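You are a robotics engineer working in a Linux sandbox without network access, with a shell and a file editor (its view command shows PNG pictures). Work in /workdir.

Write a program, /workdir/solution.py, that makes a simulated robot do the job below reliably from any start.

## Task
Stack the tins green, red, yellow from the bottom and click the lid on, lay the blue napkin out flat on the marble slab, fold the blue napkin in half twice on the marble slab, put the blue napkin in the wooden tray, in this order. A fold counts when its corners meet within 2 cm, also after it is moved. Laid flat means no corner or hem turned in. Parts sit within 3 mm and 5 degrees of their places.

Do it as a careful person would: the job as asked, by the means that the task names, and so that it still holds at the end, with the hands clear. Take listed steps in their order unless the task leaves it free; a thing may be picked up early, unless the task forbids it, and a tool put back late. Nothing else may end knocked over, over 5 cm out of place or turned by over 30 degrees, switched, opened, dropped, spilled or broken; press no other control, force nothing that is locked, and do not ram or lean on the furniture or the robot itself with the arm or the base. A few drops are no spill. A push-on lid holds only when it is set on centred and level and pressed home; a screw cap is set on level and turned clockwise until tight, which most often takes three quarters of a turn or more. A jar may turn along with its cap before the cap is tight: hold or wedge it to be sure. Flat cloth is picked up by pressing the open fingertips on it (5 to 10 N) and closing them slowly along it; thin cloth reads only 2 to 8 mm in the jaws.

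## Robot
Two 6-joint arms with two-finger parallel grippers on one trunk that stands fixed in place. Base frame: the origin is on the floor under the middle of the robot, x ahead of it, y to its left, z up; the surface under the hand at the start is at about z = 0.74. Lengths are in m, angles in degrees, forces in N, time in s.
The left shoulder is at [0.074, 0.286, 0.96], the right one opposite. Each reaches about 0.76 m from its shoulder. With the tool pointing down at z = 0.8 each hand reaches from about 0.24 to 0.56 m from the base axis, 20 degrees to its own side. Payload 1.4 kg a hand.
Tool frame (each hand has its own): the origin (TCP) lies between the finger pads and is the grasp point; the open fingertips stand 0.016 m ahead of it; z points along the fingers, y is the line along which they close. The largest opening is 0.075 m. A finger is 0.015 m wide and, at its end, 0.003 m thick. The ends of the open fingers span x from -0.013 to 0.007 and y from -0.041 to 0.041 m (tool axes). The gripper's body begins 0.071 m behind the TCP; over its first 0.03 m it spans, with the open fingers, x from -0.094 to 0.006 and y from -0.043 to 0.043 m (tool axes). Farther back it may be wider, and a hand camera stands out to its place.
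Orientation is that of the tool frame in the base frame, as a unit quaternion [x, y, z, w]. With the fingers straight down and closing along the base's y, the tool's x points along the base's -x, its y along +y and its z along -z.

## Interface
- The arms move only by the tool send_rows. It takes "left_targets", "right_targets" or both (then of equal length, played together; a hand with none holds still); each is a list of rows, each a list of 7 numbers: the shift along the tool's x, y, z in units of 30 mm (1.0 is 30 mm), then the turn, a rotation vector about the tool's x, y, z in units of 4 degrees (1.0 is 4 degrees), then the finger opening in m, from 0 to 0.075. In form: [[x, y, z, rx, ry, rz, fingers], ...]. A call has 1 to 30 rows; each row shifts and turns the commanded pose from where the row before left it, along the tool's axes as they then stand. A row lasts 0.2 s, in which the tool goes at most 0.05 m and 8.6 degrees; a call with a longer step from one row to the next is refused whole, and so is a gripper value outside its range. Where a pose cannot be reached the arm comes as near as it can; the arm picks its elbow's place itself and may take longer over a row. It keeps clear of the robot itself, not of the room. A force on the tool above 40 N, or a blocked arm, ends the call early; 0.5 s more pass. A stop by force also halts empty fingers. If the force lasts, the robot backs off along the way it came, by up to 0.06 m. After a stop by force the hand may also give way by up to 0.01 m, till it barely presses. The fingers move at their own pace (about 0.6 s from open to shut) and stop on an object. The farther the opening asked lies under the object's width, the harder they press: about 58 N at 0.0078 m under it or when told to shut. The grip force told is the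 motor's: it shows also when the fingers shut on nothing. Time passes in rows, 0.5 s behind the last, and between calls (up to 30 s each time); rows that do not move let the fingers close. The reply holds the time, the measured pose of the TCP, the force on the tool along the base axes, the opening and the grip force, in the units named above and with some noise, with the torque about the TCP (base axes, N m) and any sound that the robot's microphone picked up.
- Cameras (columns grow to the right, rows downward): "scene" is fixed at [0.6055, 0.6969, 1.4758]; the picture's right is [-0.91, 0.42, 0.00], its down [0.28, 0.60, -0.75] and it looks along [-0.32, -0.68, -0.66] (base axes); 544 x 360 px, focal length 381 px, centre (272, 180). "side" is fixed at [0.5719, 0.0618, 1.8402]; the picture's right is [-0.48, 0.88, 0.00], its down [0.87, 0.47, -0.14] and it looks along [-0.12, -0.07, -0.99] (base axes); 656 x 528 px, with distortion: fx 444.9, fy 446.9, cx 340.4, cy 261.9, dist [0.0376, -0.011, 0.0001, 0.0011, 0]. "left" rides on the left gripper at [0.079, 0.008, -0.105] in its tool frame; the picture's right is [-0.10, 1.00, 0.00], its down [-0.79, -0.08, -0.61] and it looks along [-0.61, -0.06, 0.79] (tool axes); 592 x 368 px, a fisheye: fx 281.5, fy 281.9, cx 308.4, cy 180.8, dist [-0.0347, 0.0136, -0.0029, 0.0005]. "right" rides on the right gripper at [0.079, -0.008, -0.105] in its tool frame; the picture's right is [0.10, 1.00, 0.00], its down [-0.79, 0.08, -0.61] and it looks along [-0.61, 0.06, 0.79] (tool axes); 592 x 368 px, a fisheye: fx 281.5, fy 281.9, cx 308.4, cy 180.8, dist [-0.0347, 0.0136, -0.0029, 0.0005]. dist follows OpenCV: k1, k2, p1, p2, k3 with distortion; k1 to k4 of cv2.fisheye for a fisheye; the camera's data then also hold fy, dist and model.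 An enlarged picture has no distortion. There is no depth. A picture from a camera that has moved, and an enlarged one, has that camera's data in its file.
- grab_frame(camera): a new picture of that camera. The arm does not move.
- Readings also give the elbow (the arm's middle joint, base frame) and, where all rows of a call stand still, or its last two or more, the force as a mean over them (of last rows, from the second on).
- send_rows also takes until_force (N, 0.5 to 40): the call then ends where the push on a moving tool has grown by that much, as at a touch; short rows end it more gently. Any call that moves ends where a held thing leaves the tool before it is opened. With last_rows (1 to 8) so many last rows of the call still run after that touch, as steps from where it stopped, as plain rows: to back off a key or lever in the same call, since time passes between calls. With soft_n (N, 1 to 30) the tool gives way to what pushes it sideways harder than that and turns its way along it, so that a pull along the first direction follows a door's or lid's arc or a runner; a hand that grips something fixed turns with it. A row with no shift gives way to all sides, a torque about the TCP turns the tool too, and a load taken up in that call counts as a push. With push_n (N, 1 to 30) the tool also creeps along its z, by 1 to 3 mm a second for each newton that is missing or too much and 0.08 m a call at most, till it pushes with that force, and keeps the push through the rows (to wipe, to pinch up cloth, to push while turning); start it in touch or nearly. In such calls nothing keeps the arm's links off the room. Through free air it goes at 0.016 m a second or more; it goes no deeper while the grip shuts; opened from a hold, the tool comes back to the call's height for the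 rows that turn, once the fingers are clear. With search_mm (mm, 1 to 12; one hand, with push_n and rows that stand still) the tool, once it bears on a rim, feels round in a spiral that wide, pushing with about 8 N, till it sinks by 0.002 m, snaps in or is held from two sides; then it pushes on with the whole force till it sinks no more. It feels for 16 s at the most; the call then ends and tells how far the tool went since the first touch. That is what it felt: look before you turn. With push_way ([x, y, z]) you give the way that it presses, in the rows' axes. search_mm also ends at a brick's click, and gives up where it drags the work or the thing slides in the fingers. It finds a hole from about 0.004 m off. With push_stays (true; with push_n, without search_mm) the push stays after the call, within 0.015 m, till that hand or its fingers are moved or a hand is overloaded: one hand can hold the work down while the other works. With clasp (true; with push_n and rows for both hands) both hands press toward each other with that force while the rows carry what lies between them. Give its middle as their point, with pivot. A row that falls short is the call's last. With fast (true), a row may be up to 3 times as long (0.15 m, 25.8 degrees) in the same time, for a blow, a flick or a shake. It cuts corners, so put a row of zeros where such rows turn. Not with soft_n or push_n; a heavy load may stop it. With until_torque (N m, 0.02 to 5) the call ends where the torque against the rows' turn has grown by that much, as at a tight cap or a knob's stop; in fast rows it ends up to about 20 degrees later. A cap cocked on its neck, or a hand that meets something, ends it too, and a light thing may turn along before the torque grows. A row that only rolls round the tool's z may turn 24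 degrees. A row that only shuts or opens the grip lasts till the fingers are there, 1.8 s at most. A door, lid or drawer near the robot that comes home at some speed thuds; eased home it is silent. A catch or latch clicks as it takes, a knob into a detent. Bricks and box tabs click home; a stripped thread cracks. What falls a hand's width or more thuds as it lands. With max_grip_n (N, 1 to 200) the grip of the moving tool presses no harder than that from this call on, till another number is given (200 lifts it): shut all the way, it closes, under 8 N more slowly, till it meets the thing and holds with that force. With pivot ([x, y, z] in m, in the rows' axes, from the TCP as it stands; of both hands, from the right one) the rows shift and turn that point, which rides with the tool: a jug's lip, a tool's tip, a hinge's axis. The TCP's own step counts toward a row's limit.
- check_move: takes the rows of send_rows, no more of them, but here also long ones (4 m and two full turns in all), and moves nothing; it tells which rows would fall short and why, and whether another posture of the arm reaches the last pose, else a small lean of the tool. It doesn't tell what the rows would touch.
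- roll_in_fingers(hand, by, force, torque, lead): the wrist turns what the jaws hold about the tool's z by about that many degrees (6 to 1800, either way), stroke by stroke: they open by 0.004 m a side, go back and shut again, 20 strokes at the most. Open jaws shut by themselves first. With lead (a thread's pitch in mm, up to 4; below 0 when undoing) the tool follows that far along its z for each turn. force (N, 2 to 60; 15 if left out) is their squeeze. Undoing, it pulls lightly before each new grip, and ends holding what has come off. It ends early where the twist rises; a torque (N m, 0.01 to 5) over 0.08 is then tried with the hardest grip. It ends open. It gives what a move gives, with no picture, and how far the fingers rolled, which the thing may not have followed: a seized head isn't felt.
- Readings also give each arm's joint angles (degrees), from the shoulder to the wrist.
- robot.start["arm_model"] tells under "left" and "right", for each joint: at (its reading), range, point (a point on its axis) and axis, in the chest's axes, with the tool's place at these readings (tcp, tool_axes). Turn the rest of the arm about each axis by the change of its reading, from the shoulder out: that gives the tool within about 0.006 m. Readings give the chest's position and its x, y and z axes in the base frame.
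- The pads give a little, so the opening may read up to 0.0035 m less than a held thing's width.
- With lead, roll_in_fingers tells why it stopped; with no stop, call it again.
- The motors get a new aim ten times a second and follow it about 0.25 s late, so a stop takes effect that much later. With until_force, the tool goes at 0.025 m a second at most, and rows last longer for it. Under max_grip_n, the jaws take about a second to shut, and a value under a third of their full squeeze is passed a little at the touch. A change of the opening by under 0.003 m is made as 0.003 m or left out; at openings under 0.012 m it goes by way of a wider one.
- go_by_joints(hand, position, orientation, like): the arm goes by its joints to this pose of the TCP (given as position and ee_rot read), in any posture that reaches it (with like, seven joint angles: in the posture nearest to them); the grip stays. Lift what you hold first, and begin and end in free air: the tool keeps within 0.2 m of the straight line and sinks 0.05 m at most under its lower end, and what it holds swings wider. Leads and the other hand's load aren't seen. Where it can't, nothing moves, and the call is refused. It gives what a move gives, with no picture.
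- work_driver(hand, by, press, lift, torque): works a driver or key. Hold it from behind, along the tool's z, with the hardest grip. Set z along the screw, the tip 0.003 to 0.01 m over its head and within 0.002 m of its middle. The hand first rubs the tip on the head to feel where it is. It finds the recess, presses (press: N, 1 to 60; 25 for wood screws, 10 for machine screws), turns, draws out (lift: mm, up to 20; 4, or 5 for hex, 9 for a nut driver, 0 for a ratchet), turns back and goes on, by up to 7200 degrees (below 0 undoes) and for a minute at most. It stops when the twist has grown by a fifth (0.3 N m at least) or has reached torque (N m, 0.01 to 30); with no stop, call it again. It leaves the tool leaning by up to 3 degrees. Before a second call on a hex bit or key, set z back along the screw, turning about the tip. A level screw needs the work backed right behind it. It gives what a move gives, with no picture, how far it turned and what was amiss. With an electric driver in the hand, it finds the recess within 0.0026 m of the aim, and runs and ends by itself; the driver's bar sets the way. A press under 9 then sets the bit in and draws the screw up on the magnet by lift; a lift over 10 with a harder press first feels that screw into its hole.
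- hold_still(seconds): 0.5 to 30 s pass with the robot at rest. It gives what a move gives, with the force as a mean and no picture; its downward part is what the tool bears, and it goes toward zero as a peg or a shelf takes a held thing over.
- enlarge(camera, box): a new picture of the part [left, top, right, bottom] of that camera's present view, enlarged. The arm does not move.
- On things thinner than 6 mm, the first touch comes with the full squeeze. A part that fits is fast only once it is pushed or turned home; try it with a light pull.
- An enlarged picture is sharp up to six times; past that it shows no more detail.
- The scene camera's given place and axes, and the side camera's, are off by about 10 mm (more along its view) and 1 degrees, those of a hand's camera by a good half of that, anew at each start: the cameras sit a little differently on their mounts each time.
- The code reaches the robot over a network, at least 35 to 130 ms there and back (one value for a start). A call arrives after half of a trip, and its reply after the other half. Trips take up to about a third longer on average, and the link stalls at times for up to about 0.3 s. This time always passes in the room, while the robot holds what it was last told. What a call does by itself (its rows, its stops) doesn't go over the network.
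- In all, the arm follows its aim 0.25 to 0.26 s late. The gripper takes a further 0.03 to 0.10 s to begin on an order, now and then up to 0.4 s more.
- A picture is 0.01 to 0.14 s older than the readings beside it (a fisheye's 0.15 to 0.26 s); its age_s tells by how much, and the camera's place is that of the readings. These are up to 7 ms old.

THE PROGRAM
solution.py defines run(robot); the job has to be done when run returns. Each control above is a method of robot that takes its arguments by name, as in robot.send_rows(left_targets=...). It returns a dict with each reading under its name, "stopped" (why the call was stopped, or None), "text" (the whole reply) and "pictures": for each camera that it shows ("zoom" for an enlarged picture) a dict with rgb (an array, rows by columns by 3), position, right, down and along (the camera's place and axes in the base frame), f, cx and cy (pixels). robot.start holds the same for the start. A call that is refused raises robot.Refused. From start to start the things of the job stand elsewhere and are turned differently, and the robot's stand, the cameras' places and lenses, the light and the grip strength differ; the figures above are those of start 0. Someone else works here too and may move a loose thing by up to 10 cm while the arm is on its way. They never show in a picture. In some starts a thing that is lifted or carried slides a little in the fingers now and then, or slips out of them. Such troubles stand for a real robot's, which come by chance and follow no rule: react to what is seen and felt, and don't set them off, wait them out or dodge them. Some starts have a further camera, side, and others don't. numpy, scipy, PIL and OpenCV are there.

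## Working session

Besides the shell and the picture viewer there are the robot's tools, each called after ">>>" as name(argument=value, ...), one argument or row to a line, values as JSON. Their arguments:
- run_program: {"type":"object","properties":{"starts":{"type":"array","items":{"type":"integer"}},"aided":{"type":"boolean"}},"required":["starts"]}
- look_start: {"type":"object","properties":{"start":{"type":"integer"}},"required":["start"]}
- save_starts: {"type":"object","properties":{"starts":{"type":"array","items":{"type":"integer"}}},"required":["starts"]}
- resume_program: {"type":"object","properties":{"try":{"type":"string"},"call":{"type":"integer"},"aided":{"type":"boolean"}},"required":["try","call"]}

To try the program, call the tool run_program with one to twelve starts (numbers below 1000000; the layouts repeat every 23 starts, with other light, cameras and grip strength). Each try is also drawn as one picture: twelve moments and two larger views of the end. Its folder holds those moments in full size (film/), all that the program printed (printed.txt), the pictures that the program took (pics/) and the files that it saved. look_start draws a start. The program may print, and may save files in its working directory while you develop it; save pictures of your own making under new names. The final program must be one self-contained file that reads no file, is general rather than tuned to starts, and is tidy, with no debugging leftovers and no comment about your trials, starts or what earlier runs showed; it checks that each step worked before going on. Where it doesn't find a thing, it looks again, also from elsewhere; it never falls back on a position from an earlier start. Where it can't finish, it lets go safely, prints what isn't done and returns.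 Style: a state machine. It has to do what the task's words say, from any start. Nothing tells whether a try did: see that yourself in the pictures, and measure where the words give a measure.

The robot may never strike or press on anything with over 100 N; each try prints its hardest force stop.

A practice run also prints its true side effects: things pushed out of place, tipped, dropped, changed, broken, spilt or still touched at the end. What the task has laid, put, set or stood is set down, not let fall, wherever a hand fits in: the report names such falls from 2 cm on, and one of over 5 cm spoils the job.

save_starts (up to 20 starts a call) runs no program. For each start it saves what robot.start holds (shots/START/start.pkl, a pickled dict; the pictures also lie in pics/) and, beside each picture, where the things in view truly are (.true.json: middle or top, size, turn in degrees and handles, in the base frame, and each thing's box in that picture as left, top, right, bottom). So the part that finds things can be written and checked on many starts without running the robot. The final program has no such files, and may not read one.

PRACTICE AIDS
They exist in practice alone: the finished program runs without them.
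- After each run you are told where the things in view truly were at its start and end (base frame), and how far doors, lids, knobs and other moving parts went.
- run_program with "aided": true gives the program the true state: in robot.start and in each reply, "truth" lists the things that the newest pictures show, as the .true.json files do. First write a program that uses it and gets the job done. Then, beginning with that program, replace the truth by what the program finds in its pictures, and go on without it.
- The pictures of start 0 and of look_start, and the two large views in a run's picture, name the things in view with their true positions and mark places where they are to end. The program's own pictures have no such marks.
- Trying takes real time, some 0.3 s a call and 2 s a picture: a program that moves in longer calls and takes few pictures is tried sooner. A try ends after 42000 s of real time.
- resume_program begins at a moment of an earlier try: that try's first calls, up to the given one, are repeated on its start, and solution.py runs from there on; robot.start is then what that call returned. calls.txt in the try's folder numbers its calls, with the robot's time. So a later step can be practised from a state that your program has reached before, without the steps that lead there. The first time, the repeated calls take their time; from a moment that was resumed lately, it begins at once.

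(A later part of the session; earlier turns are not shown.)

```bash
cd /workdir && cat src/c_rig.py
```

```text
# ---------------------------------------------------------------- the arms

# Balls that wrap the hand: x, y, z from the shut fingertips, the share of the opening that adds to y, and the radius.
HAND_BALLS = np.array([[x, side * y, z, side / 2, radius]
                       for x, y, z, radius in [(-0.003, 0.001, -0.012, 0.012), (-0.014, 0.003, -0.042, 0.021),
                                               (-0.015, 0.008, -0.078, 0.025), (-0.07, 0.008, -0.078, 0.025)]
                       for side in (-1, 1)] + [[0.083, 0, -0.128, 0, 0.025], [-0.044, 0, -0.11, 0, 0.05]])
ARM_RADII = np.r_[HAND_BALLS[:, 4], 0.045, 0.045, 0.05, 0.045, 0.045, 0.055, 0.045, 0.045, 0.055]
NO_ARM = np.zeros((len(ARM_RADII), 3))
OPEN_FINGERTIPS = np.array([[0.0064, -0.039, -0.001], [0.0064, 0.039, -0.001]])
FINGER_SHAPE = np.array([[0.009, -0.002, 0.002], [0.009, 0.006, 0.002], [-0.008, -0.002, 0.002],
                         [-0.06, -0.002, -0.085], [0.004, -0.002, -0.085], [0.004, 0.03, -0.085]])
PALM_SHAPE = np.array(list(itertools.product((-0.094, 0.008), (-0.046, 0.046), (-0.08, -0.117))))


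def arms_apart(balls, others):
    squares = np.sum(balls ** 2, -1)[..., None] + np.sum(others ** 2, -1)[..., None, :] - 2 * balls @ np.swapaxes(others, -1, -2)
    return (np.sqrt(np.abs(squares)) - ARM_RADII[:, None] - ARM_RADII).min((-1, -2))


class Arm:
    """One arm: its readings, what it was last told, and how its true pose differs from the read one."""

    # Spreads of the calibrated errors: joint zeros, sag per N m, the camera's mount and the arm's.
    SPREAD = np.r_[np.radians([0.6, 0.6, 0.6, 3, 2.5, 3]), np.radians([0.01, 0.04, 0.04, 0.3, 0.3, 0.3]),
                   [0.008] * 3, np.radians([0.5] * 3), [0.004] * 3, np.radians([0.3, 1.0, 0.1])]
    SAG = np.radians([0, 0.14, 0, 0.35, 0.7, 0])
    PLAY = np.radians(0.12)

    def __init__(self, name, start):
        self.name = name
        chest = pose(np.array(start["chest axes"]).T, start["chest position"])
        self.chain = Chain(start["arm_model"][name], chest)
        self.lens = View(start["pictures"][name])
        self.mount = inverse(self.chain.tool) @ self.lens.frame
        self.errors = np.zeros(len(self.SPREAD))
        self.play = np.zeros(6)
        self.balance = np.ones(3, np.float32)
        self.read(start)
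        self.aim = self.angles
        self.jaw = self.opening

    def read(self, reply):
        axes = Rotation.from_quat(reply[self.name + "_ee_rot"]).as_matrix()
        self.angles = self.chain.solve(pose(axes, reply[self.name + "_position"] + TIP_AHEAD * axes[:, 2]))[0]
        self.opening = float(np.clip(reply[self.name + "_opening"], 0, JAW_OPEN))
        self.posture = {key: [float(value) for value in reply[f"{self.name}_{reading}"]]
                        for key, reading in (("position", "position"), ("orientation", "ee_rot"), ("like", "joint angles"))}
        self.force = np.array(reply.get(self.name + "_mean force", reply[self.name + "_wrist_force"]))

    def _bend(self, angles, errors):
        """True minus read joint angles."""
        hand = self.chain.forward(angles) @ np.array([-0.04, 0, -0.12, 1])
        return errors[:6] + (self.SAG + errors[6:12]) * self.chain.torques(angles, hand[..., :3], -10 * UP)

    def _stand(self, errors):
        """How the whole arm is displaced; the readings are about right in the home posture."""
        home = self.chain.forward(self.chain.home + self._bend(self.chain.home, errors))
        return shifted(small_pose(errors[18:]), self.chain.tool[:3, 3]) @ pose(np.eye(3), -home[:3, 3])

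    def true_pose(self, angles, errors=None, play=None):
        errors = self.errors if errors is None else errors
        bent = angles + self._bend(angles, errors) + (self.play if play is None else play)
        return self._stand(errors) @ self.chain.forward(bent)

    def camera_in_hand(self, errors=None):
        errors = self.errors if errors is None else errors
        return self.mount @ small_pose(errors[12:18])

    def solve(self, target):
        """The joint readings at which the hand truly has a pose, and the degrees of room there."""
        angles, room = self.chain.solve(inverse(self._stand(self.errors)) @ target)
        angles = angles - self._bend(angles, self.errors) - self.play
        return angles, np.minimum(self.chain.solve(self.chain.forward(angles))[1], room + 2)

    @property
    def pose(self):
        return self.true_pose(self.angles)

    @property
    def tip(self):
        return self.pose[:3, 3]

    def shifted_aims(self, shifts):
        return self.solve(shifted(self.true_pose(self.aim), shifts))[0]

    def pushing(self, targets, force):
        """The aims with which the soft joints exert a force at the fingertips in these poses."""
        angles = self.solve(targets)[0]
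        return angles + self.chain.torques(angles, targets[..., :3, 3], force) / JOINT_STIFFNESS

    def rows(self, track, openings):
        """The rows for send_rows that lead through a list of joint aims."""
        poses = self.chain.forward(track) @ pose(np.eye(3), -TIP_AHEAD * UP)
        steps = inverse(poses[:-1]) @ poses[1:]
        return np.c_[steps[:, :3, 3] / 0.03, np.degrees(rotvec_of(steps[:, :3, :3])) / 4, np.broadcast_to(openings, len(steps))]

    def outward(self, point):
        return bearing(point - self.chain.foot)

    def distance(self, point):
        return norm(level(point - self.chain.foot))

    def balls(self, angles, opening=None):
        """The middles of balls with ARM_RADII that wrap the arm, from the fingertips to the shoulder."""
        points, axes = self.chain.joints(angles)
        shoulder, elbow, knuckle, wrist = np.moveaxis(points[..., 1:5, :], -2, 0)
        motor = wrist - 0.06 * self.chain.signs[4] * axes[..., 4, :]
        limbs = np.stack([motor, wrist, *np.linspace(knuckle, elbow, 4), *np.linspace(elbow, shoulder, 4)[1:]], -2)
        hand = HAND_BALLS[:, :3] + HAND_BALLS[:, 3:4] * [0, self.opening if opening is None else opening, 0]
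        return np.concatenate([apply(self.true_pose(angles), hand), limbs], -2)


class Rig:
    """Both arms with their cameras, and what they have to keep clear of."""

    def __init__(self, robot):
        self.robot = robot
        self.arms = self.left, self.right = [Arm(name, robot.start) for name in HANDS]
        self.slab, self.tray = None, None
        self.posts = {"mast": (2 * UP, 0.04)}
        self.sounds = ""
        self.random = np.random.default_rng(0)

    def other(self, arm):
        return self.right if arm is self.left else self.left

    def nearer(self, point):
        return min(self.arms, key=lambda arm: arm.distance(point))

    @property
    def table(self):
        return TABLE_HEIGHT if self.slab is None else self.slab.centre[2] - SLAB_THICKNESS

    def on_surface(self, points):
        heights = SLAB_THICKNESS * (self.slab.beyond(level(points)) < 0)
        if self.tray is not None:
            beyond = self.tray.beyond(level(points))
            heights = np.select([beyond < -TRAY_WALL, beyond < 0], [TRAY_FLOOR, TRAY_HEIGHT], heights)
        return at_height(points, self.table + heights)

    # ------------------------------------------------------------ keeping clear

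    def clearance(self, arm, angles, opening=JAW_OPEN, ignore=(), other_balls=None):
        """The least distance of the arm from the table, the robot and the upright things in posts."""
        balls, other = arm.balls(angles, opening), self.other(arm)
        others = other.balls(other.angles) if other_balls is None else other_balls
        hand, both_radii = slice(len(HAND_BALLS)), ARM_RADII[:, None] + ARM_RADII
        past_trunk = np.where(LEFT, np.abs(balls), balls) - np.abs(arm.chain.foot) - [0.11, 0.12, -0.05]
        gaps = [(balls[..., 4:, 2] - ARM_RADII[4:]).min(-1) - self.table - TRAY_HEIGHT + 0.004,
                arms_apart(balls, others),
                (norm(balls[..., hand, None, :] - balls[..., None, -3:, :]) - both_radii[hand, -3:]).min((-1, -2)) - 0.015,
                (norm(np.maximum(past_trunk, 0)) - ARM_RADII)[..., :-3].min(-1)]
        for name, (top, radius) in self.posts.items():
            if name not in ignore:
                beside, above = norm(level(balls - top)) - radius, balls[..., 2] - top[2]
                gaps.append((np.hypot(np.maximum(beside, 0), np.maximum(above, 0)) - ARM_RADII).min(-1))
        return np.min(gaps, axis=0)

    def strain(self, arm, targets, opening, ignore=(), other_balls=None):
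        """A cost for poses: small in easy reach, infinite out of reach or too close to something."""
        angles, room = arm.solve(targets)
        clear = self.clearance(arm, angles, opening, ignore, other_balls)
        cost = np.maximum(12 - room, 0) / 12 + np.maximum(0.025 - clear, 0) / 0.025
        return np.where((room > 2) & (clear > 0.004), cost, np.inf)

    @staticmethod
    def cheapest_route(arm, options, costs, start):
        """Picks one pose from each row of options so that costs and joint travel are least; returns poses and cost."""
        totals, previous, choices = np.zeros(1), arm.solve(start)[0][None], []
        for angles, cost in zip(arm.solve(options)[0], costs):
            ways = totals + 10 * cdist(angles, previous, "sqeuclidean")
            totals, previous = ways.min(1) + cost, angles
            choices.append(ways.argmin(1))
        picks = [totals.argmin()]
        for choice in choices[:0:-1]:
            picks.insert(0, choice[picks[0]])
        return options[np.arange(len(options)), picks], totals.min()

    # ------------------------------------------------------------ moving

    def note(self, reply):
        for arm in self.arms:
            arm.read(reply)
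        self.sounds += " ".join(line for line in reply["text"].splitlines() if line.startswith("heard"))

    def wait(self, seconds=0.5):
        self.note(self.robot.hold_still(seconds=seconds))

    def send(self, tracks, jaws=None):
        """Plays one list of joint aims per arm, a row each; a step that is too long for a row is halved."""
        tracks = {arm: np.array([arm.aim, *track]) for arm, track in tracks.items()}
        rows = {arm: arm.rows(track, (jaws or {}).get(arm, arm.jaw)) for arm, track in tracks.items()}
        too_long = np.any([(norm(steps[:, :3]) > 1.63) | (norm(steps[:, 3:6]) > 2.1) for steps in rows.values()], axis=0)
        if too_long.any():
            long = np.flatnonzero(too_long)
            return self.send({arm: np.insert(track[1:], long, (track[long] + track[long + 1]) / 2, 0) for arm, track in tracks.items()},
                             {arm: np.repeat(steps[:, 6], 1 + too_long) for arm, steps in rows.items()})
        for first in range(0, len(too_long), 30):
            reply = self.robot.send_rows(**{arm.name + "_targets": rows[arm][first:first + 30].tolist() for arm in rows})
            self.note(reply)
            for arm, track in tracks.items():
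                arm.aim, arm.jaw = track[:first + 31][-1], rows[arm][:first + 30][-1, 6]
            if reply["stopped"] or "out of reach" in reply["text"]:
                for arm in tracks:
                    self.relax(arm)
            if reply["stopped"]:
                raise Setback(reply["stopped"])

    def relax(self, arm):
        """Aims an arm at where it is, so that the aim from which rows count is known again."""
        arm.aim = arm.angles
        with contextlib.suppress(self.robot.Refused):
            self.note(self.robot.go_by_joints(hand=arm.name, **arm.posture))

    def swing(self, goals, pace=0.045):
        """Moves arms straight in joint space."""
        count = 1
        while True:
            tracks = {arm: np.linspace(arm.aim, goal, count + 1) for arm, goal in goals.items()}
            steps = [gap(arm.chain.forward(track[:-1]), arm.chain.forward(track[1:])) for arm, track in tracks.items()]
            excess = max(max(way.max() / pace, angle.max() / 8) for way, angle in steps)
            if excess <= 1:
                return self.send({arm: track[1:] for arm, track in tracks.items()})
            count = int(np.ceil(count * excess))

    def follow(self, routes, pace=0.03):
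        """Moves hands together along straight lines through lists of poses; pace is in metres a row."""
        routes = {arm: np.array([arm.true_pose(arm.aim), *route]) for arm, route in routes.items()}
        needs = [np.maximum(way / pace, angle / 7) for way, angle in (gap(r[:-1], r[1:]) for r in routes.values())]
        counts = np.maximum(np.ceil(np.max(needs, axis=0)), 1).astype(int)
        tracks = {}
        for arm, route in routes.items():
            poses = np.concatenate([blend(a, b, np.arange(1, n + 1) / n) for a, b, n in zip(route, route[1:], counts)])
            angles, room = arm.solve(poses)
            if room.min() < -12:
                raise Setback(f"the {arm.name} arm cannot follow its way")
            tracks[arm] = np.clip(angles, *arm.chain.limits.T)
        self.send(tracks)

    def go(self, arm, target, pace=0.03):
        self.follow({arm: [target]}, pace)

    def travel(self, arm, target, opening=JAW_OPEN):
        """Takes an empty hand to a pose, by a detour if something is in the way."""
        goal, widest = arm.solve(target)[0], max(opening, arm.opening)
        arm.jaw = opening
        need = min(0.025, self.clearance(arm, np.array([arm.angles, goal]), widest).min() - 0.003)
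        if self.clearance(arm, np.linspace(arm.angles, goal, 25), widest).min() < need:
            middle = (arm.angles + goal) / 2
            vias = middle + self.random.normal(size=(200, 6)) * np.linspace(0.1, 0.6, 200)[:, None]
            vias, room = arm.chain.solve(arm.chain.forward(vias))
            vias = vias[room > 3]
            ways = np.concatenate([np.linspace(arm.angles, vias, 14), np.linspace(vias, goal, 14)])
            clear = self.clearance(arm, ways, widest).min(0)
            if clear.max() < min(need, 0.003):
                raise Setback(f"no free way for the {arm.name} arm")
            self.swing({arm: vias[np.argmax(np.minimum(clear, need) - 0.002 * norm(vias - middle))]})
        self.swing({arm: goal})

    def settle(self, targets, within=0.001, tries=8):
        """Nudges the aims until the joints' friction and sag no longer keep the hands off their poses."""
        for _ in range(tries):
            aims = {}
            for arm, target in targets.items():
                way, angle = gap(arm.pose, target)
                if way > within or angle > 1.0:
                    aims[arm] = arm.aim + np.clip(arm.solve(target)[0] - arm.angles, -0.03, 0.03)
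            if not aims:
                break
            self.swing(aims)

    def press(self, forces, rows=2, air=0.0):
        """Goes through a gap of air, then shifts the aims so that the soft joints add these forces at the fingertips."""
        tracks = {}
        for arm, force in forces.items():
            touch = arm.shifted_aims(air * unit(force))
            tracks[arm] = np.linspace(touch, touch + arm.chain.torques(arm.angles, arm.tip, force) / JOINT_STIFFNESS, rows + 1)
        self.send(tracks)

    def set_jaws(self, openings):
        self.send({arm: [arm.aim] for arm in openings}, openings)

    def rest_pose(self, arm):
        side = np.sign(arm.chain.foot[1])
        return hand_pose(at_height(arm.chain.foot + 0.27 * heading(0.7 * side), 1.03), 0.7 * side, 0.4)

    def rest(self, arm):
        if gap(arm.pose, self.rest_pose(arm))[0] > 0.03:
            self.travel(arm, self.rest_pose(arm))

    # ------------------------------------------------------------ looking

    def sight(self, arm, poses, points):
        """Which points the camera would see, past its open fingers and the other arm, from hand poses."""
        cameras = poses @ arm.camera_in_hand()
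        local = apply(inverse(cameras), points)
        across, down = np.moveaxis(local[..., :2] / np.maximum(local[..., 2:], 1e-3), -1, 0)
        past_fingers = (down < -0.16 + 0.7 * np.clip(np.abs(across) - 0.35, 0, 0.6)) | ((np.abs(across) < 0.18) & (down < 0.2))
        other = self.other(arm)
        eyes = cameras[..., None, :3, 3]
        balls = other.balls(other.angles) - eyes
        rays = unit(points - eyes)
        along = np.maximum(rays @ np.swapaxes(balls, -1, -2), 0)
        past_arm = (norm(balls)[..., None, :] ** 2 - along ** 2 > ARM_RADII ** 2)[..., 2:].all(-1)
        return past_fingers & past_arm & (np.abs(across) < 1.0) & (down > -1.05)

    def lookouts(self, arm, middle, heights, count=6000):
        """Reachable, clear hand poses around a point, and their joint angles."""
        random = self.random.uniform
        swing = arm.outward(middle) + random(-0.7, 0.7, count)
        tips = at_height(arm.chain.foot + random(0.15, 0.62, (count, 1)) * heading(swing), self.table + random(*heights, count))
        poses = hand_pose(tips, swing + random(-1.8, 1.8, count), random(0, 0.9, count), swing + random(-1.2, 1.2, count))
        poses = poses[(arm.chain.solve(poses)[1] > 7) & (tips[:, 0] > 0.24) & (np.abs(swing) < 1.2)]
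        angles = arm.solve(poses)[0]
        clear = self.clearance(arm, angles) > 0.03
        return poses[clear], angles[clear]

    def go_look(self, arm, points, steepness=1.0, away_from=None):
        """Takes an open hand to where its camera sees the points at about that sine of slope, and returns the view."""
        poses, angles = self.lookouts(arm, points.mean(0), (0.14, 0.45))
        eyes = (poses @ arm.camera_in_hand())[:, :3, 3]
        score = (4 * self.sight(arm, poses, points).mean(1) - 2 * np.abs(unit(eyes[:, None] - points)[..., 2] - steepness).mean(1)
                 - 0.05 * np.abs(angles - arm.angles).max(1))
        if away_from is not None:
            score += 3 * np.minimum(norm(eyes - away_from), 0.2)
        best = np.argsort(-score)[:30]
        direct = self.clearance(arm, np.linspace(arm.angles, angles[best], 12)[2:]).min(0) > 0.025
        for choice in best[np.argsort(-score[best] - 0.3 * direct)][::10]:
            with contextlib.suppress(Setback):
                self.travel(arm, poses[choice])
                return self.look(arm, points)
        raise Setback(f"the {arm.name} arm cannot get to where it would see")

    def snapshot(self, arm, points):
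        """An enlarged picture from a hand's camera that takes in the points, with the robot masked out."""
        self.wait()
        lens = arm.lens
        lens.frame = arm.pose @ arm.camera_in_hand()
        pixels = np.clip(lens.project(points), [60, 0], lens.size - [60, 0])
        low = np.minimum(pixels.min(0), lens.size - 100)
        box = np.r_[low, np.maximum(pixels.max(0), low + [100, 40])]
        view = View(self.robot.enlarge(camera=arm.name, box=[int(v) for v in box])["pictures"]["zoom"], arm.balance)
        view.frame = lens.frame
        view.cover(apply(arm.pose, PALM_SHAPE))
        for side in (-1, 1):
            view.cover(apply(arm.pose, (FINGER_SHAPE + [0, arm.opening / 2, 0]) * [1, side, 1]))
        other = self.other(arm)
        for middle, radius in zip(other.balls(other.angles), ARM_RADII):
            view.cover(middle + ring(0, radius) @ turn_onto(UP, middle - view.eye).T)
        return view

    def register(self, arm, view, spread, doubts):
        """Corrects a view's pose, and the arm's play with it, by the slab's edges; returns those edges."""
        def camera(play):
            return arm.true_pose(arm.angles, play=play) @ arm.camera_in_hand()

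        for doubt in doubts:
            edges = slab_edges(view, self.slab, doubt)
            arm.play = least_squares(lambda play: np.r_[edge_misfit(camera(play), edges, self.slab), play / spread],
                                     np.zeros(6), loss="soft_l1", x_scale=0.01).x
            view.frame = camera(arm.play)
        return edges

    def look(self, arm, points):
        arm.play = np.zeros(6)
        view = self.snapshot(arm, points)
        self.register(arm, view, Arm.PLAY, [0.02])
        return view

    # ------------------------------------------------------------ calibrating

    def locate_slab(self):
        """Finds the slab roughly, from the hands' present places or else from others."""
        for swing in (None, 0.0, -0.6, 0.6):
            if swing is not None:
                self.swing({arm: arm.solve(hand_pose(at_height(arm.chain.foot + 0.27 * heading(swing), 1.0), swing, 0.25))[0]
                            for arm in self.arms})
            cameras = HANDS + ("scene",)
            views = [View(self.robot.grab_frame(camera=name)["pictures"][name]) for name in cameras]
            score, slab = max((find_slab(view) for view in views), key=lambda found: found[0])
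            if score > 0.45:
                self.slab = slab
                return
        raise Setback("the marble slab is not in sight")

    def measure_fingertips(self, arm):
        """Holds the open fingers in front of the slab and returns the rays to their tips."""
        poses, angles = self.lookouts(arm, self.slab.centre, (0.12, 0.2))
        eyes = (poses @ arm.camera_in_hand())[:, None, :3, 3]
        rays = unit(apply(poses, OPEN_FINGERTIPS) - eyes)
        behind = eyes + rays * (self.slab.centre[2] - eyes[..., 2:]) / np.minimum(rays[..., 2:], -0.01)
        order = np.argsort(self.slab.beyond(behind).max(1) + 0.02 * np.abs(angles - arm.angles).max(1))
        for choice in order[:40:10]:
            self.travel(arm, poses[choice])
            tips = apply(arm.pose, OPEN_FINGERTIPS)
            view = self.snapshot(arm, apply(arm.pose, ring(0, 0.058)))
            rays = find_fingertips(view, view.project(tips))
            if rays is not None:
                return rays
        raise Setback(f"the {arm.name} fingertips cannot be made out")

    def sight_slab(self, arm, count=10):
        """Views the slab from postures that differ much; returns joint angles, view and edge rays for each."""
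        outline = self.slab.outline(8)
        poses, angles = self.lookouts(arm, self.slab.centre, (0.12, 0.35))
        seen = self.sight(arm, poses, outline).mean(1)
        good = seen >= min(0.6, np.percentile(seen, 90))
        poses, angles, chosen = poses[good], angles[good], [seen[good].argmax()]
        weights = np.array([2, 2, 1.5, 2, 2, 0.7])
        while len(chosen) < count:
            chosen.append(norm((angles[:, None] - angles[chosen]) * weights).min(1).argmax())
        sightings = []
        while chosen:
            nearest = min(chosen, key=lambda i: np.abs(angles[i] - arm.angles).max())
            chosen.remove(nearest)
            self.travel(arm, poses[nearest])
            view = self.snapshot(arm, Square(self.slab.centre, self.slab.yaw, SLAB_SIDE + 0.08).outline(4))
            edges = self.register(arm, view, 0.06, [0.13, 0.05, 0.012])
            arm.play = np.zeros(6)
            if len(set(edges[:, 0])) >= 3:
                sightings.append((arm.angles, view, edges))
        if len(sightings) < 6:
            raise Setback(f"the {arm.name} camera saw too little of the slab")
        return list(zip(*sightings))

    def calibrate(self):
        """Fits both arms' errors and the slab's place to views of the slab and of the fingertips."""
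        angles, views, edges, tips = {}, {}, {}, {}
        for arm in self.arms:
            self.rest(self.other(arm))
            angles[arm], views[arm], edges[arm] = self.sight_slab(arm)
            tips[arm] = self.measure_fingertips(arm)
        spread = np.r_[0.05, 0.05, 0.003, 0.1, Arm.SPREAD, Arm.SPREAD]

        def unpack(values):
            values = values * spread
            slab = Square(self.slab.centre + values[:3], self.slab.yaw + values[3], SLAB_SIDE)
            return slab, dict(zip(self.arms, values[4:].reshape(2, -1)))

        def cameras(arm, errors):
            return arm.true_pose(np.array(angles[arm]), errors[arm]) @ arm.camera_in_hand(errors[arm])

        def misfit(values):
            slab, errors = unpack(values)
            parts = [values]
            for arm in self.arms:
                rays = unit(apply(inverse(arm.camera_in_hand(errors[arm])), OPEN_FINGERTIPS))
                parts.append((rays - tips[arm]).ravel() / 0.002)
                parts += [edge_misfit(camera, seen, slab) / 2 for camera, seen in zip(cameras(arm, errors), edges[arm])]
            return np.concatenate(parts)

        values = np.zeros(len(spread))
        for doubt in (0.015, 0.006, 0.004):
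            values = least_squares(misfit, values, loss="soft_l1", max_nfev=25, ftol=1e-4).x
            slab, errors = unpack(values)
            for arm in self.arms:
                for view, camera in zip(views[arm], cameras(arm, errors)):
                    view.frame = camera
                edges[arm] = [slab_edges(view, slab, doubt) for view in views[arm]]
        if np.median(np.abs(misfit(values))) > 0.7 or min(sum(map(len, edges[arm])) for arm in self.arms) < 500:
            raise Setback("the views of the slab do not agree")
        self.slab = slab
        for arm in self.arms:
            arm.errors = errors[arm]
            arm.balance = arm.balance * white_balance(views[arm], slab)
```

```bash
cd /workdir && cat dev/hooks.py dev/jobhooks.py dev/clothhooks.py dev/x.sh dev/l.sh dev/ed.py dev/v.py dev/vv.py dev/t_f2.py dev/kin.py
```

```text
# ================================================================ DEV HOOKS
import pickle, time, os, traceback, copy
np.set_printoptions(precision=4, suppress=True, linewidth=180)
_lf = open('log.txt', 'a') if '/runs/' in os.getcwd() else None
class Spy:
    def __init__(s, robot, n=0):
        s._r=robot; s.n=n; s.start=robot.start; s.Refused=robot.Refused; s.truth={}; s.t=robot.start.get('time',0); s.see(robot.start); s.t0=time.time(); print(time.strftime('%H:%M:%S'),file=_lf)
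    def see(s,r):
        for t in r.get('truth') or []: s.truth[t['name']]=t
        s.t=r.get('time',s.t); s.last=r
    def __getattr__(s, name):
        f=getattr(s._r,name)
        def call(**k):
            s.n+=1
            try: r=f(**k)
            except s.Refused as e: log('  REFUSED',name,e); raise
            s.see(r)
            extra=[l for l in r['text'].splitlines() if not l.startswith(('time','left_','right_','chest','taken','stops so far')) and 'f, cx' not in l and 'joints allow' not in l]
            if extra or r['stopped']: log('  REPLY',name,r['stopped'],extra,r.get('left_joint angles'),r.get('right_joint angles'))
            return r
        return call
SPY=None; SHOTS=[]
def log(*a): print(f'[{SPY.n} {SPY.t:.0f}s {time.time()-SPY.t0:.0f}r]' if SPY else '',*a,file=_lf,flush=True)
def keep(view,tag='',**k):
    v=copy.copy(view); v.rgb=view.rgb.clip(0,255).astype(np.uint8)
    os.makedirs('v',exist_ok=True); pickle.dump(dict(view=v.__dict__,tag=tag,n=SPY.n,truth=copy.deepcopy(SPY.truth),**k),open(f'v/{SPY.n:04d}.pkl','wb'))
def _wrap(cls,name,after):
    f=getattr(cls,name)
    def g(self,*a,**k):
        r=f(self,*a,**k); after(self,r,*a,**k); return r
    setattr(cls,name,g)
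_keep=lambda rig,v,arm,*a,**k: keep(v,arm.name,hand=arm.pose,opening=arm.opening,slab=rig.slab.__dict__)
_wrap(Rig,'snapshot',_keep); _wrap(Rig,'look',_keep)
_FIX={}
def fixed(cam,c,r,tag=''):
    if cam not in _FIX: _FIX[cam]=View(SPY.grab_frame(camera=cam)['pictures'][cam])
    v=_FIX[cam]; px=v.project(np.array(c)+r*np.r_[np.eye(3),-np.eye(3)])
    box=np.clip(np.r_[px.min(0),px.max(0)],0,np.r_[v.size,v.size]).round().astype(int).tolist()
    try: keep(View(SPY.enlarge(camera=cam,box=box)['pictures']['zoom']),cam+' '+str(tag))
    except SPY.Refused as e: log('refused',e)
def tru(n): return [t for k,t in SPY.truth.items() if n in k][0]
def rel(a,b):
    try: return ((np.array(tru(a)['centre'])-tru(b)['centre'])*1e3).round(1),tru(a)['tilt']
    except Exception: return ''
def _cg(t,v): h=t.held; log('  grip',t.load,(t.grip[:3,3]*1e3).round(1),'tilt',np.degrees(h[:2,2]).round(1),'open',t.carrier.opening)
_wrap(Tiffin,'check_grip',_cg)
_wrap(Tiffin,'plan',lambda t,r,n:log('PLAN',n,r[0].name,r[2]))
_wrap(Tiffin,'aim_at_stack',lambda t,r:log('  aimed',rel(t.load,t.stack[-1]),((t.held[:3,3]-t.places[t.stack[-1]])*1e3).round(1)))
_wrap(Tiffin,'refind',lambda t,r,a,n:log('  refind',n,r[:3,3],np.degrees(r[:2,2]).round(1)))
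Job.report=lambda j,e:log('SETBACK',j.state,repr(e),[f.name for f in traceback.extract_tb(e.__traceback__) if f.name!='g'][1:])
def checkpoint(job):
    r=job.rig.robot; job.rig.robot=None; os.makedirs('ck',exist_ok=True)
    class P(pickle.Pickler):
        def persistent_id(s,o): return o.__name__ if isinstance(o,type) and globals().get(o.__name__) is o and o.__module__==Job.__module__ else None
    with open(f'ck/{SPY.n:04d}.pkl','wb') as f: P(f).dump((job,SPY.truth))
    job.rig.robot=r
def restore(robot,run,n):
    global SPY
    class U(pickle.Unpickler):
        def persistent_load(s,name): return globals()[name]
    job,truth=U(open(f'/workdir/runs/{run}/ck/{n:04d}.pkl','rb')).load()
    SPY=job.rig.robot=Spy(robot,n); SPY.truth={**truth,**SPY.truth}
    return job
_wrap(Job,'step',lambda j,r:(log('STATE ->',j.state),checkpoint(j)))
RESUME=None
def main(job): job.run()
def run(robot):
    global SPY
    if RESUME: job=restore(robot,*RESUME)
    else: SPY=Spy(robot); job=Job(SPY)
    try: main(job)
    except Exception: log(traceback.format_exc())
    log('END')
def quick(robot,run,n,base=0):
    job=restore(robot,run,n); SPY.n=base
    job.__dict__.setdefault('layings',1); job.__dict__.setdefault('remedies',0); job.napkin.__dict__.pop('lane',None); job.rig.__dict__.setdefault('tray',getattr(job.napkin,'tray',None)); job.folds=job.folds or 0; job.napkin.hands.misses=0; JOB[0]=job
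    for a in job.rig.arms: a.read(robot.start); a.aim=a.angles; a.jaw=a.opening if a.opening>0.008 else 0.0
    return job
def nap(tag=''):
    t=tru('blue napkin'); c=np.array(t['own_corners']); log('NAP',tag,(c*1e3).round().astype(int).tolist(),'open',t['lies_open'],'top',t['top_z'],'jaws',[round(SPY.last[h+'_opening']*1e3,1) for h in HANDS if h+'_opening' in SPY.last]); return c
def desc(p): return f"yaw {np.degrees(bearing(-(turn_onto(p[:3, 2], -UP) @ p[:3, 0]))):.0f} z {p[:3,2].round(2)}"
def close_up(rig,arm,r=0.06): rig.snapshot(arm,ring(arm.tip,r))
def script(f,*ck):
    global run
    def run(robot):
        job=quick(robot,*ck)
        try: f(job,job.rig,ClothHands(job.rig))
        except Exception: log(traceback.format_exc())
        log('END')
LASTN={}
def _ci(c,r,plan,views): LASTN['views']=list(views)
_wrap(Cloth,'__init__',_ci)
def _dump():
    os.makedirs('n',exist_ok=True); pickle.dump(LASTN['d'],open(f"n/{LASTN['d']['n']:04d}.pkl",'wb'))
def _obs(n,r,centre,*a):
    c=n.cloth; im=np.zeros(c.plan.points.shape,np.uint8)
    for v in LASTN['views'][::-1]:
        s=v.shows(c.plan.points); im[s]=v.sample(c.plan.points).clip(0,255)[s]
    t=SPY.truth.get('blue napkin'); sl=n.rig.slab; tc=None
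    if t: tc=sl.centre+(np.array(t['own_corners'])-SPY.truth['marble slab']['top'])@yawed(sl.yaw).T
    who=[f.name for f in traceback.extract_stack() if f.name not in('g','_obs')][-1]
    LASTN['d']=dict(n=SPY.n,who=who,im=cv2.imencode('.png',im)[1],centre=c.plan.points.mean((0,1)),c=c.centre,outline=c.outline,hem=c.near_hem(),true=tc,open=t and t['lies_open'],bites=[],slab=sl.__dict__); _dump()
    log('  seen',who,len(LASTN['views']),'share',round(c.share,2),'hem',norm(np.diff(c.near_hem(),axis=0)).round(3),'open',t and t['lies_open'])
_wrap(Napkin,'observe',_obs)
_pinch=ClothHands.pinch
def _pn(h,bites,*a):
    if 'd' in LASTN: LASTN['d']['bites']+=[(b.edge,b.inward) for b in bites.values()]; _dump()
    try: _pinch(h,bites,*a)
    finally: log('  drawn',[(a.name,round(a.opening*1e3,1),mm(a.tip-b.middle),desc(a.pose)) for a,b in bites.items()])
ClothHands.pinch=_pn
_gather=ClothHands.gather
def _gn(h,bites,*a):
    try: _gather(h,bites,*a)
    finally: log('  drawn',[(a.name,round(a.opening*1e3,1),mm(a.tip-b.middle),desc(a.pose)) for a,b in bites.items()])
ClothHands.gather=_gn
FILM=False
_follow=Rig.follow
def _fo(rig,routes,pace=0.03):
    r=np.array(list(routes.values())[0])
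    if FILM and traceback.extract_stack()[-2].name=='carry' and r[:,2,3].max()>1.0:
        j=r[:,2,3].argmax()+1; _follow(rig,{a:q[:j] for a,q in routes.items()},pace)
        fixed('scene',np.mean([a.tip for a in routes],0)-0.16*UP,0.21,'hang'); routes={a:q[j:] for a,q in routes.items()}
    _follow(rig,routes,pace)
Rig.follow=_fo
Cloth.__getstate__=lambda c:{**c.__dict__,'views':[]}
Plan.__getstate__=lambda p:{**p.__dict__,'points':p.points.astype(np.float32)}
def _shape(j,r,*a):
    c=j.napkin.cloth
    try:
        co=c.corners; sides=np.roll(co,-1,0)-co; m=lambda x:(np.array(x)*1e3).round().astype(int).tolist()
        s=['sides',m(norm(sides)),'cg',m(c.gaps(co)),'eg',m(c.gaps((co+np.linspace(0.1,.9,12)[:,None,None]*sides).reshape(-1,3)).max())]
        if 'blue napkin' in SPY.truth: tc=np.array(tru('blue napkin')['own_corners']); s+=['true',m(norm(np.roll(tc,-1,0)-tc)),m(norm(tc[:2]-tc[2:])),tru('blue napkin')['lies_open']]
        log('  SHAPE',j.state,'->',r,*s)
        if j.folds and 'blue napkin' in SPY.truth: nap()
    except Exception as e: log('  SHAPE',e)
_wrap(Job,'next_for_napkin',_shape)
def _sw(s,r,views,guess,legs,reach,margin):
    e=''
    if 'blue napkin' in SPY.truth: c=truec(JOB[0].rig); d=c-r[0]; e=mm(d[norm(d)<0.06])
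    log('  swatch','top' if not margin else 'low','shift',mm(r[0]-guess)[:2],'fit',round(r[1],2),'true-found',e)
_wrap(Swatch,'find',_sw)
JOB=[None]
_step=Job.step
def _st(j): JOB[0]=j; _step(j)
Job.step=_st
LIMIT=2400
def _lim(j,r):
    if time.time()-SPY.t0>LIMIT and not j.folds: raise TimeoutError('dev limit')
_wrap(Job,'step',_lim)
#!/bin/bash
cd /workdir; dev/mkexp.sh src/*.py dev/hooks.py dev/jobhooks.py dev/clothhooks.py "$@"
#!/bin/bash
grep -h -v -E "NAP|SHAPE|FROM|^[0-9:]*$" /workdir/runs/$1*/log.txt | cut -c1-${3:-190} | head -${2:-24}
def ed(f,*pairs):
    f=f if f[0]=='/' else '/workdir/'+f; s=open(f).read()
    for a,b in zip(pairs[::2],pairs[1::2]):
        assert s.count(a)==1,(s.count(a),a)
        s=s.replace(a,b)
    open(f,'w').write(s)

def cut(f,a,b,new=''):
    f='/workdir/'+f; s=open(f).read(); i=s.index(a); j=s.index(b,i) if b else len(s); open(f,'w').write(s[:i]+new+s[j:])
#!/usr/bin/env python3
# v.py run lo hi [cols size tagfilter]
from lib import *
a=sys.argv[1:]
os.system("rm -f /workdir/view/v.png"); vs=views(a[0],int(a[1]),int(a[2])); cols=int(a[3]) if len(a)>3 else 4; sz=int(a[4]) if len(a)>4 else 400
if len(a)>5: vs=[d for d in vs if any(t in d['tag'] for t in a[5].split(','))]
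vs=list({d['n']:d for d in vs}.values())[-16:]; print(len(vs)); save('v',montage([label(u8(d['v'].rgb),f"{d['n']} {d['tag']}") for d in vs],cols,sz,sz))
#!/usr/bin/env python3
# vv.py runs(comma) slice cols size [tags]
from lib import *
a=sys.argv[1:]; os.system("rm -f /workdir/view/v.png"); ims=[]
for r in sorted(sum([glob.glob(f'/workdir/runs/{x}')+glob.glob(f'/workdir/runs/{x}_*') for x in a[0].split(',')],[])):
    r=os.path.basename(r); fs=sorted(glob.glob(rundir(r)+'/v/*.pkl'))[-int(os.environ.get('LAST',60)):]
    vs=[d for d in map(lv,fs) if len(a)<5 or any(t in d['tag'] for t in a[4].split(','))]
    ims+=[label(cv2.resize(u8(d['v'].rgb),None,fx=int(a[3])/max(d['v'].size),fy=int(a[3])/max(d['v'].size),interpolation=cv2.INTER_AREA),f"{r.replace('_start','/')} {d['n']} {d['tag']}") for d in eval(f'vs[{a[1]}]')]
print(len(ims)); save('v',montage(ims,int(a[2]),int(a[3]),max(i.shape[0] for i in ims)))
from kin import *
lib.desc=desc; lib.log=lambda *a:a[0] in('NOTE route','NOTE under') and print('   ',*a[1:],flush=True)
for s in map(int,sys.argv[1:]):
    rig,n,h=setup(s); sl=rig.slab.centre; n.cloth=rect(n.lane,0.155,0.31,0)
    def st(p,t,f=6):
        print(s,sl[:2],p[:2]); n.cloth=rect(p,0.31,0.155,t+np.pi/2)
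    n.slide_to=st; n.slide_out(); n.see_lower_corner=lambda g,on:(g,np.array([-on,np.cross(UP,on)]))
    try: n.fold_twice()
    except Setback as e: print('   FAIL',e)
from lib import *
mm=lambda x:(np.array(x)*1e3).round().astype(int).tolist()
desc=lambda p:f"{np.degrees(bearing(-(turn_onto(p[:3, 2], -UP) @ p[:3, 0]))):.0f}/{p[:2,2].round(1)}"
import lib
for k in 'log close_up checkpoint fixed relc'.split(): setattr(lib,k,lambda *a,**k:None)
lib.PP=dict(slant=0.85,a=0.021,b=0.021,d=0.03,ka=0.015,kb=0.013,x=0.46,z=0.013); lib.mm=mm; lib.truec=lambda r:np.zeros((4,3)); lib.JOB=[None]
def _send(rig,tracks,jaws=None):
    for a,t in tracks.items():
        a.aim=a.angles=np.array(t[-1]); a.jaw=np.ravel((jaws or {}).get(a,a.jaw))[-1]; a.opening=max(a.jaw,0.002)
Rig.send=_send
class FC:
    def __init__(s,c): s.corners=s.box=c; s.centre=c.mean(0); s.share=norm(c[1]-c[0])*norm(c[2]-c[1])/0.31**2
def rect(c,d,w,yaw): return FC(c+np.array([[-d,-w,0],[d,-w,0],[d,w,0],[-d,w,0]])/2@yawed(yaw).T)
def setup(s):
    rig,T=fake(s); n=Napkin(rig); t=T.get('wooden tray',dict(centre=rig.slab.centre+[0.1,0.32,0],yaw=0)); rig.tray=Square(at_height(t['centre'],0.762),np.radians(wrap(t['yaw'] if 'yaw' in t else t['turn'],90)),TRAY_SIDE)
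    for a in rig.arms: a.angles=a.aim=a.solve(rig.rest_pose(a))[0]
    n.observe=lambda *a:None; n.find_corner=lambda *a:0; n.swatches=[0]*4
    return rig,n,n.hands
```

```bash
cd /workdir && dev/l.sh 192 40 260; ls runs/192_start15 runs/192_start15/pics
```

```text
[409 594s 8r] NOTE under -1 45.0 18 [8, -12, 1] [-1.6 -6.3  6.5]
[412 598s 17r] NOTE in hand [[12, 0, -17], [10, 1, -22]] 0.0021 [14, 22, 10]
[421 610s 62r]   drawn [('left', 2.1, [23, -11, 2], 'yaw -110 z [ 0.07 -0.04 -1.  ]')]
[421 610s 62r] NOTE holds [[22, 129], [23, 12]]
[423 612s 67r] CK
[423 612s 67r] NOTE route l yaw -110 z [ 0.07 -0.04 -1.  ] > yaw -81 z [-0.15 -0.37 -0.91] yaw -82 z [ 0.02 -0.54 -0.84] yaw -80 z [-0.01 -0.67 -0.74] room 10 r yaw -15 z [ 0.23  0.84 -0.48] > yaw -48 z [ 0.16  0.78 -0.6 ] yaw -41 z [ 0.31  0.91 -0.29] yaw -55
[426 618s 89r] NOTE lower [-29, -7, 0] [[40, 10, 1], [44, 15, 1]] [167.  77.]
[428 618s 92r] NOTE route l yaw -80 z [-0.02 -0.66 -0.75] > yaw -80 z [-0.18 -0.68 -0.71] yaw -91 z [-0.3  -0.51 -0.8 ] yaw -91 z [-0.3  -0.51 -0.8 ] room 12 r yaw -54 z [ 0.3   0.82 -0.49] > yaw -48 z [ 0.09  0.76 -0.65] yaw -55 z [ 0.05  0.58 -0.81] yaw -55 
[430 621s 105r] REL down [[2, 5, 1], [0, 0, 1], [-64, 4, 42], [-65, 9, 39]] max3 78 max2 67 ref [474, 175] top 42
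[430 621s 105r] NOTE tips [-12, 21, 22] [5, 133, 11]
[430 621s 105r]   release at [2.1, 1.8]
[439 638s 128r]   seen fold_on 2 share 0.27 hem [0.161] open 0.25
[439 638s 128r]   RESULT fold_twice 0.0
[439 638s 128r] STATE -> line_up
[440 638s 129r] SPREAD fold_twice [6, 24, 28, 28, 27, 25] [[475, 176, 1], [472, 171, 1], [478, 193, 18], [458, 178, 23]] top 26
[440 638s 129r] END
runs/192_start15:
calls.txt
ck
film
film.png
log.txt
n
pics
printed.txt
rec.pkl
solution.py
v

runs/192_start15/pics:
454_zoom.json
454_zoom.png
462_zoom.json
462_zoom.png
465_zoom.json
465_zoom.png
475_zoom.json
475_zoom.png
478_zoom.json
478_zoom.png
479_scene.json
479_scene.png
480_zoom.json
480_zoom.png
482_zoom.json
482_zoom.png
488_zoom.json
488_zoom.png
491_zoom.json
491_zoom.png
492_zoom.json
492_zoom.png
```

```bash
cd /workdir/dev && python3 v.py 192 400 440 4 400
```

```text
9
```

View /workdir/view/v.png

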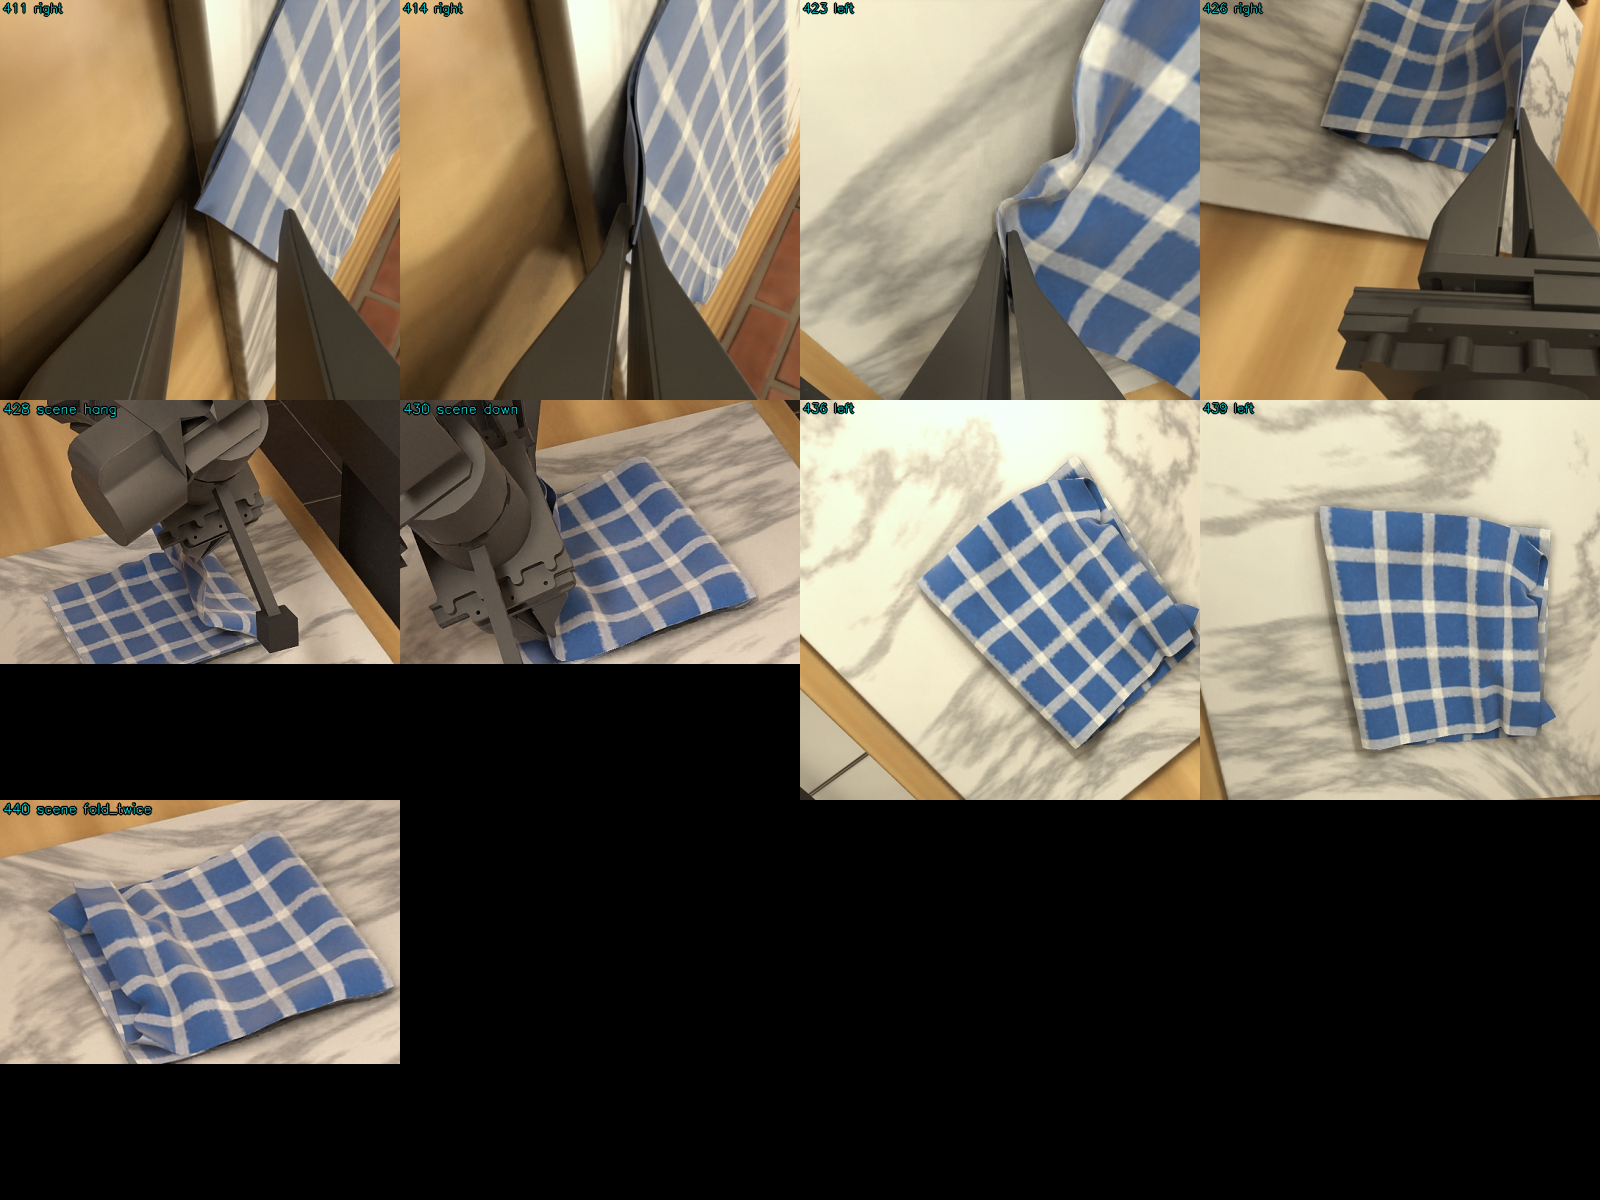

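```bash
cd /workdir && cp -r src /tmp/src_192 && cat src/a_geometry.py | sed -n 1,140p
```

```text
"""Stacks and closes a tiffin, then spreads a napkin, folds it twice and puts it in the tray.

Everything is measured with the hand cameras. The marble slab serves as the target against
which the arms are calibrated, and as the reference in every later picture.
"""
import collections
import contextlib
import functools
import itertools
from dataclasses import dataclass

import cv2
import numpy as np
from scipy import ndimage
from scipy.optimize import least_squares
from scipy.spatial.distance import cdist
from scipy.spatial.transform import Rotation

HANDS = ("left", "right")
AHEAD, LEFT, UP = np.eye(3)
FINGERS_DOWN = np.diag([-1.0, 1.0, -1.0])

TABLE_HEIGHT = 0.74
SLAB_SIDE, SLAB_THICKNESS = 0.37, 0.01
MARBLE_TINT = np.array([1.06, 1.0, 0.87])

# A tin is placed by the middle line of its bead, the lid by its outer edge.
RIM_RADIUS, RIM_HEIGHT, BEAD_RADIUS = 0.0428, 0.0445, 0.00175
LID_RADIUS, LID_HEIGHT, KNOB_HEIGHT = 0.045, 0.0065, 0.0215
TIN_PITCH, LID_PITCH = 0.04, 0.002
SCAN_STEP = 0.00025

NAPKIN_SIDE, FOLD_TOLERANCE = 0.31, 0.013
TRAY_SIDE, TRAY_WALL, TRAY_FLOOR, TRAY_HEIGHT = 0.215, 0.005, 0.005, 0.022

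JAW_OPEN = 0.075
TIP_AHEAD = 0.016
JOINT_STIFFNESS = np.array([75.0, 75.0, 75.0, 10.0, 10.0, 10.0])


class Setback(Exception):
    """A step did not work out; the job may look again and retry."""


# ---------------------------------------------------------------- geometry

def norm(v):
    return np.linalg.norm(v, axis=-1)


def unit(v):
    v = np.asarray(v, float)
    return v / np.maximum(norm(v), 1e-12)[..., None]


def turn(rotvec):
    rotvec = np.array(rotvec, float)
    return Rotation.from_rotvec(rotvec.reshape(-1, 3)).as_matrix().reshape(rotvec.shape + (3,))


def rotvec_of(matrix):
    return Rotation.from_matrix(matrix).as_rotvec()


def turn_onto(a, b):
    """The smallest rotation that takes direction a to direction b."""
    a, b = unit(a), unit(b)
    axis = np.cross(a, b)
    return turn(unit(axis) * np.arctan2(norm(axis), a @ b))


def pose(axes, origin):
    origin = np.asarray(origin, float)
    result = np.zeros(np.broadcast_shapes(np.shape(axes)[:-2], origin.shape[:-1]) + (4, 4))
    result[..., :3, :3], result[..., :3, 3], result[..., 3, 3] = axes, origin, 1
    return result


def small_pose(six):
    return pose(turn(six[3:6]), six[:3])


def inverse(frame):
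    back = np.swapaxes(frame[..., :3, :3], -1, -2)
    return pose(back, -(back @ frame[..., :3, 3:])[..., 0])


def apply(frame, points):
    """Points given in a frame, in its parent's axes; a stack of frames gives a stack of point lists."""
    origin = frame[:3, 3] if frame.ndim == 2 else frame[..., None, :3, 3]
    return np.asarray(points, float) @ np.swapaxes(frame[..., :3, :3], -1, -2) + origin


def shifted(frame, shift):
    return pose(frame[..., :3, :3], frame[..., :3, 3] + shift)


def blend(a, b, shares):
    shares = np.asarray(shares)[..., None]
    axes = a[:3, :3] @ turn(shares * rotvec_of(a[:3, :3].T @ b[:3, :3]))
    return pose(axes, a[:3, 3] + shares * (b[:3, 3] - a[:3, 3]))


def gap(a, b):
    """Distance (m) and angle (degrees) between two poses."""
    step = inverse(a) @ b
    return norm(step[..., :3, 3]), np.degrees(norm(rotvec_of(step[..., :3, :3])))


def at_height(xy, z):
    xy = np.asarray(xy, float)[..., :2]
    return np.concatenate([xy, np.broadcast_to(z, xy.shape[:-1])[..., None]], axis=-1)


def level(v):
    return at_height(v, 0.0)


def heading(angle):
    return np.stack([np.cos(angle), np.sin(angle), np.zeros_like(angle, float)], axis=-1)


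def bearing(v):
    return np.arctan2(v[..., 1], v[..., 0])


def wrap(angle, period=2 * np.pi):
    return (angle + period / 2) % period - period / 2


def yawed(angle):
    return turn(np.asarray(angle)[..., None] * UP)


def ring(centre, radius, count=12):
    return centre + radius * heading(np.arange(count) * 2 * np.pi / count)


def disc(centre, radius):
    return np.concatenate([ring(centre, radius), ring(centre, 0.6 * radius, 8), ring(centre, 0.25 * radius, 4)])
```

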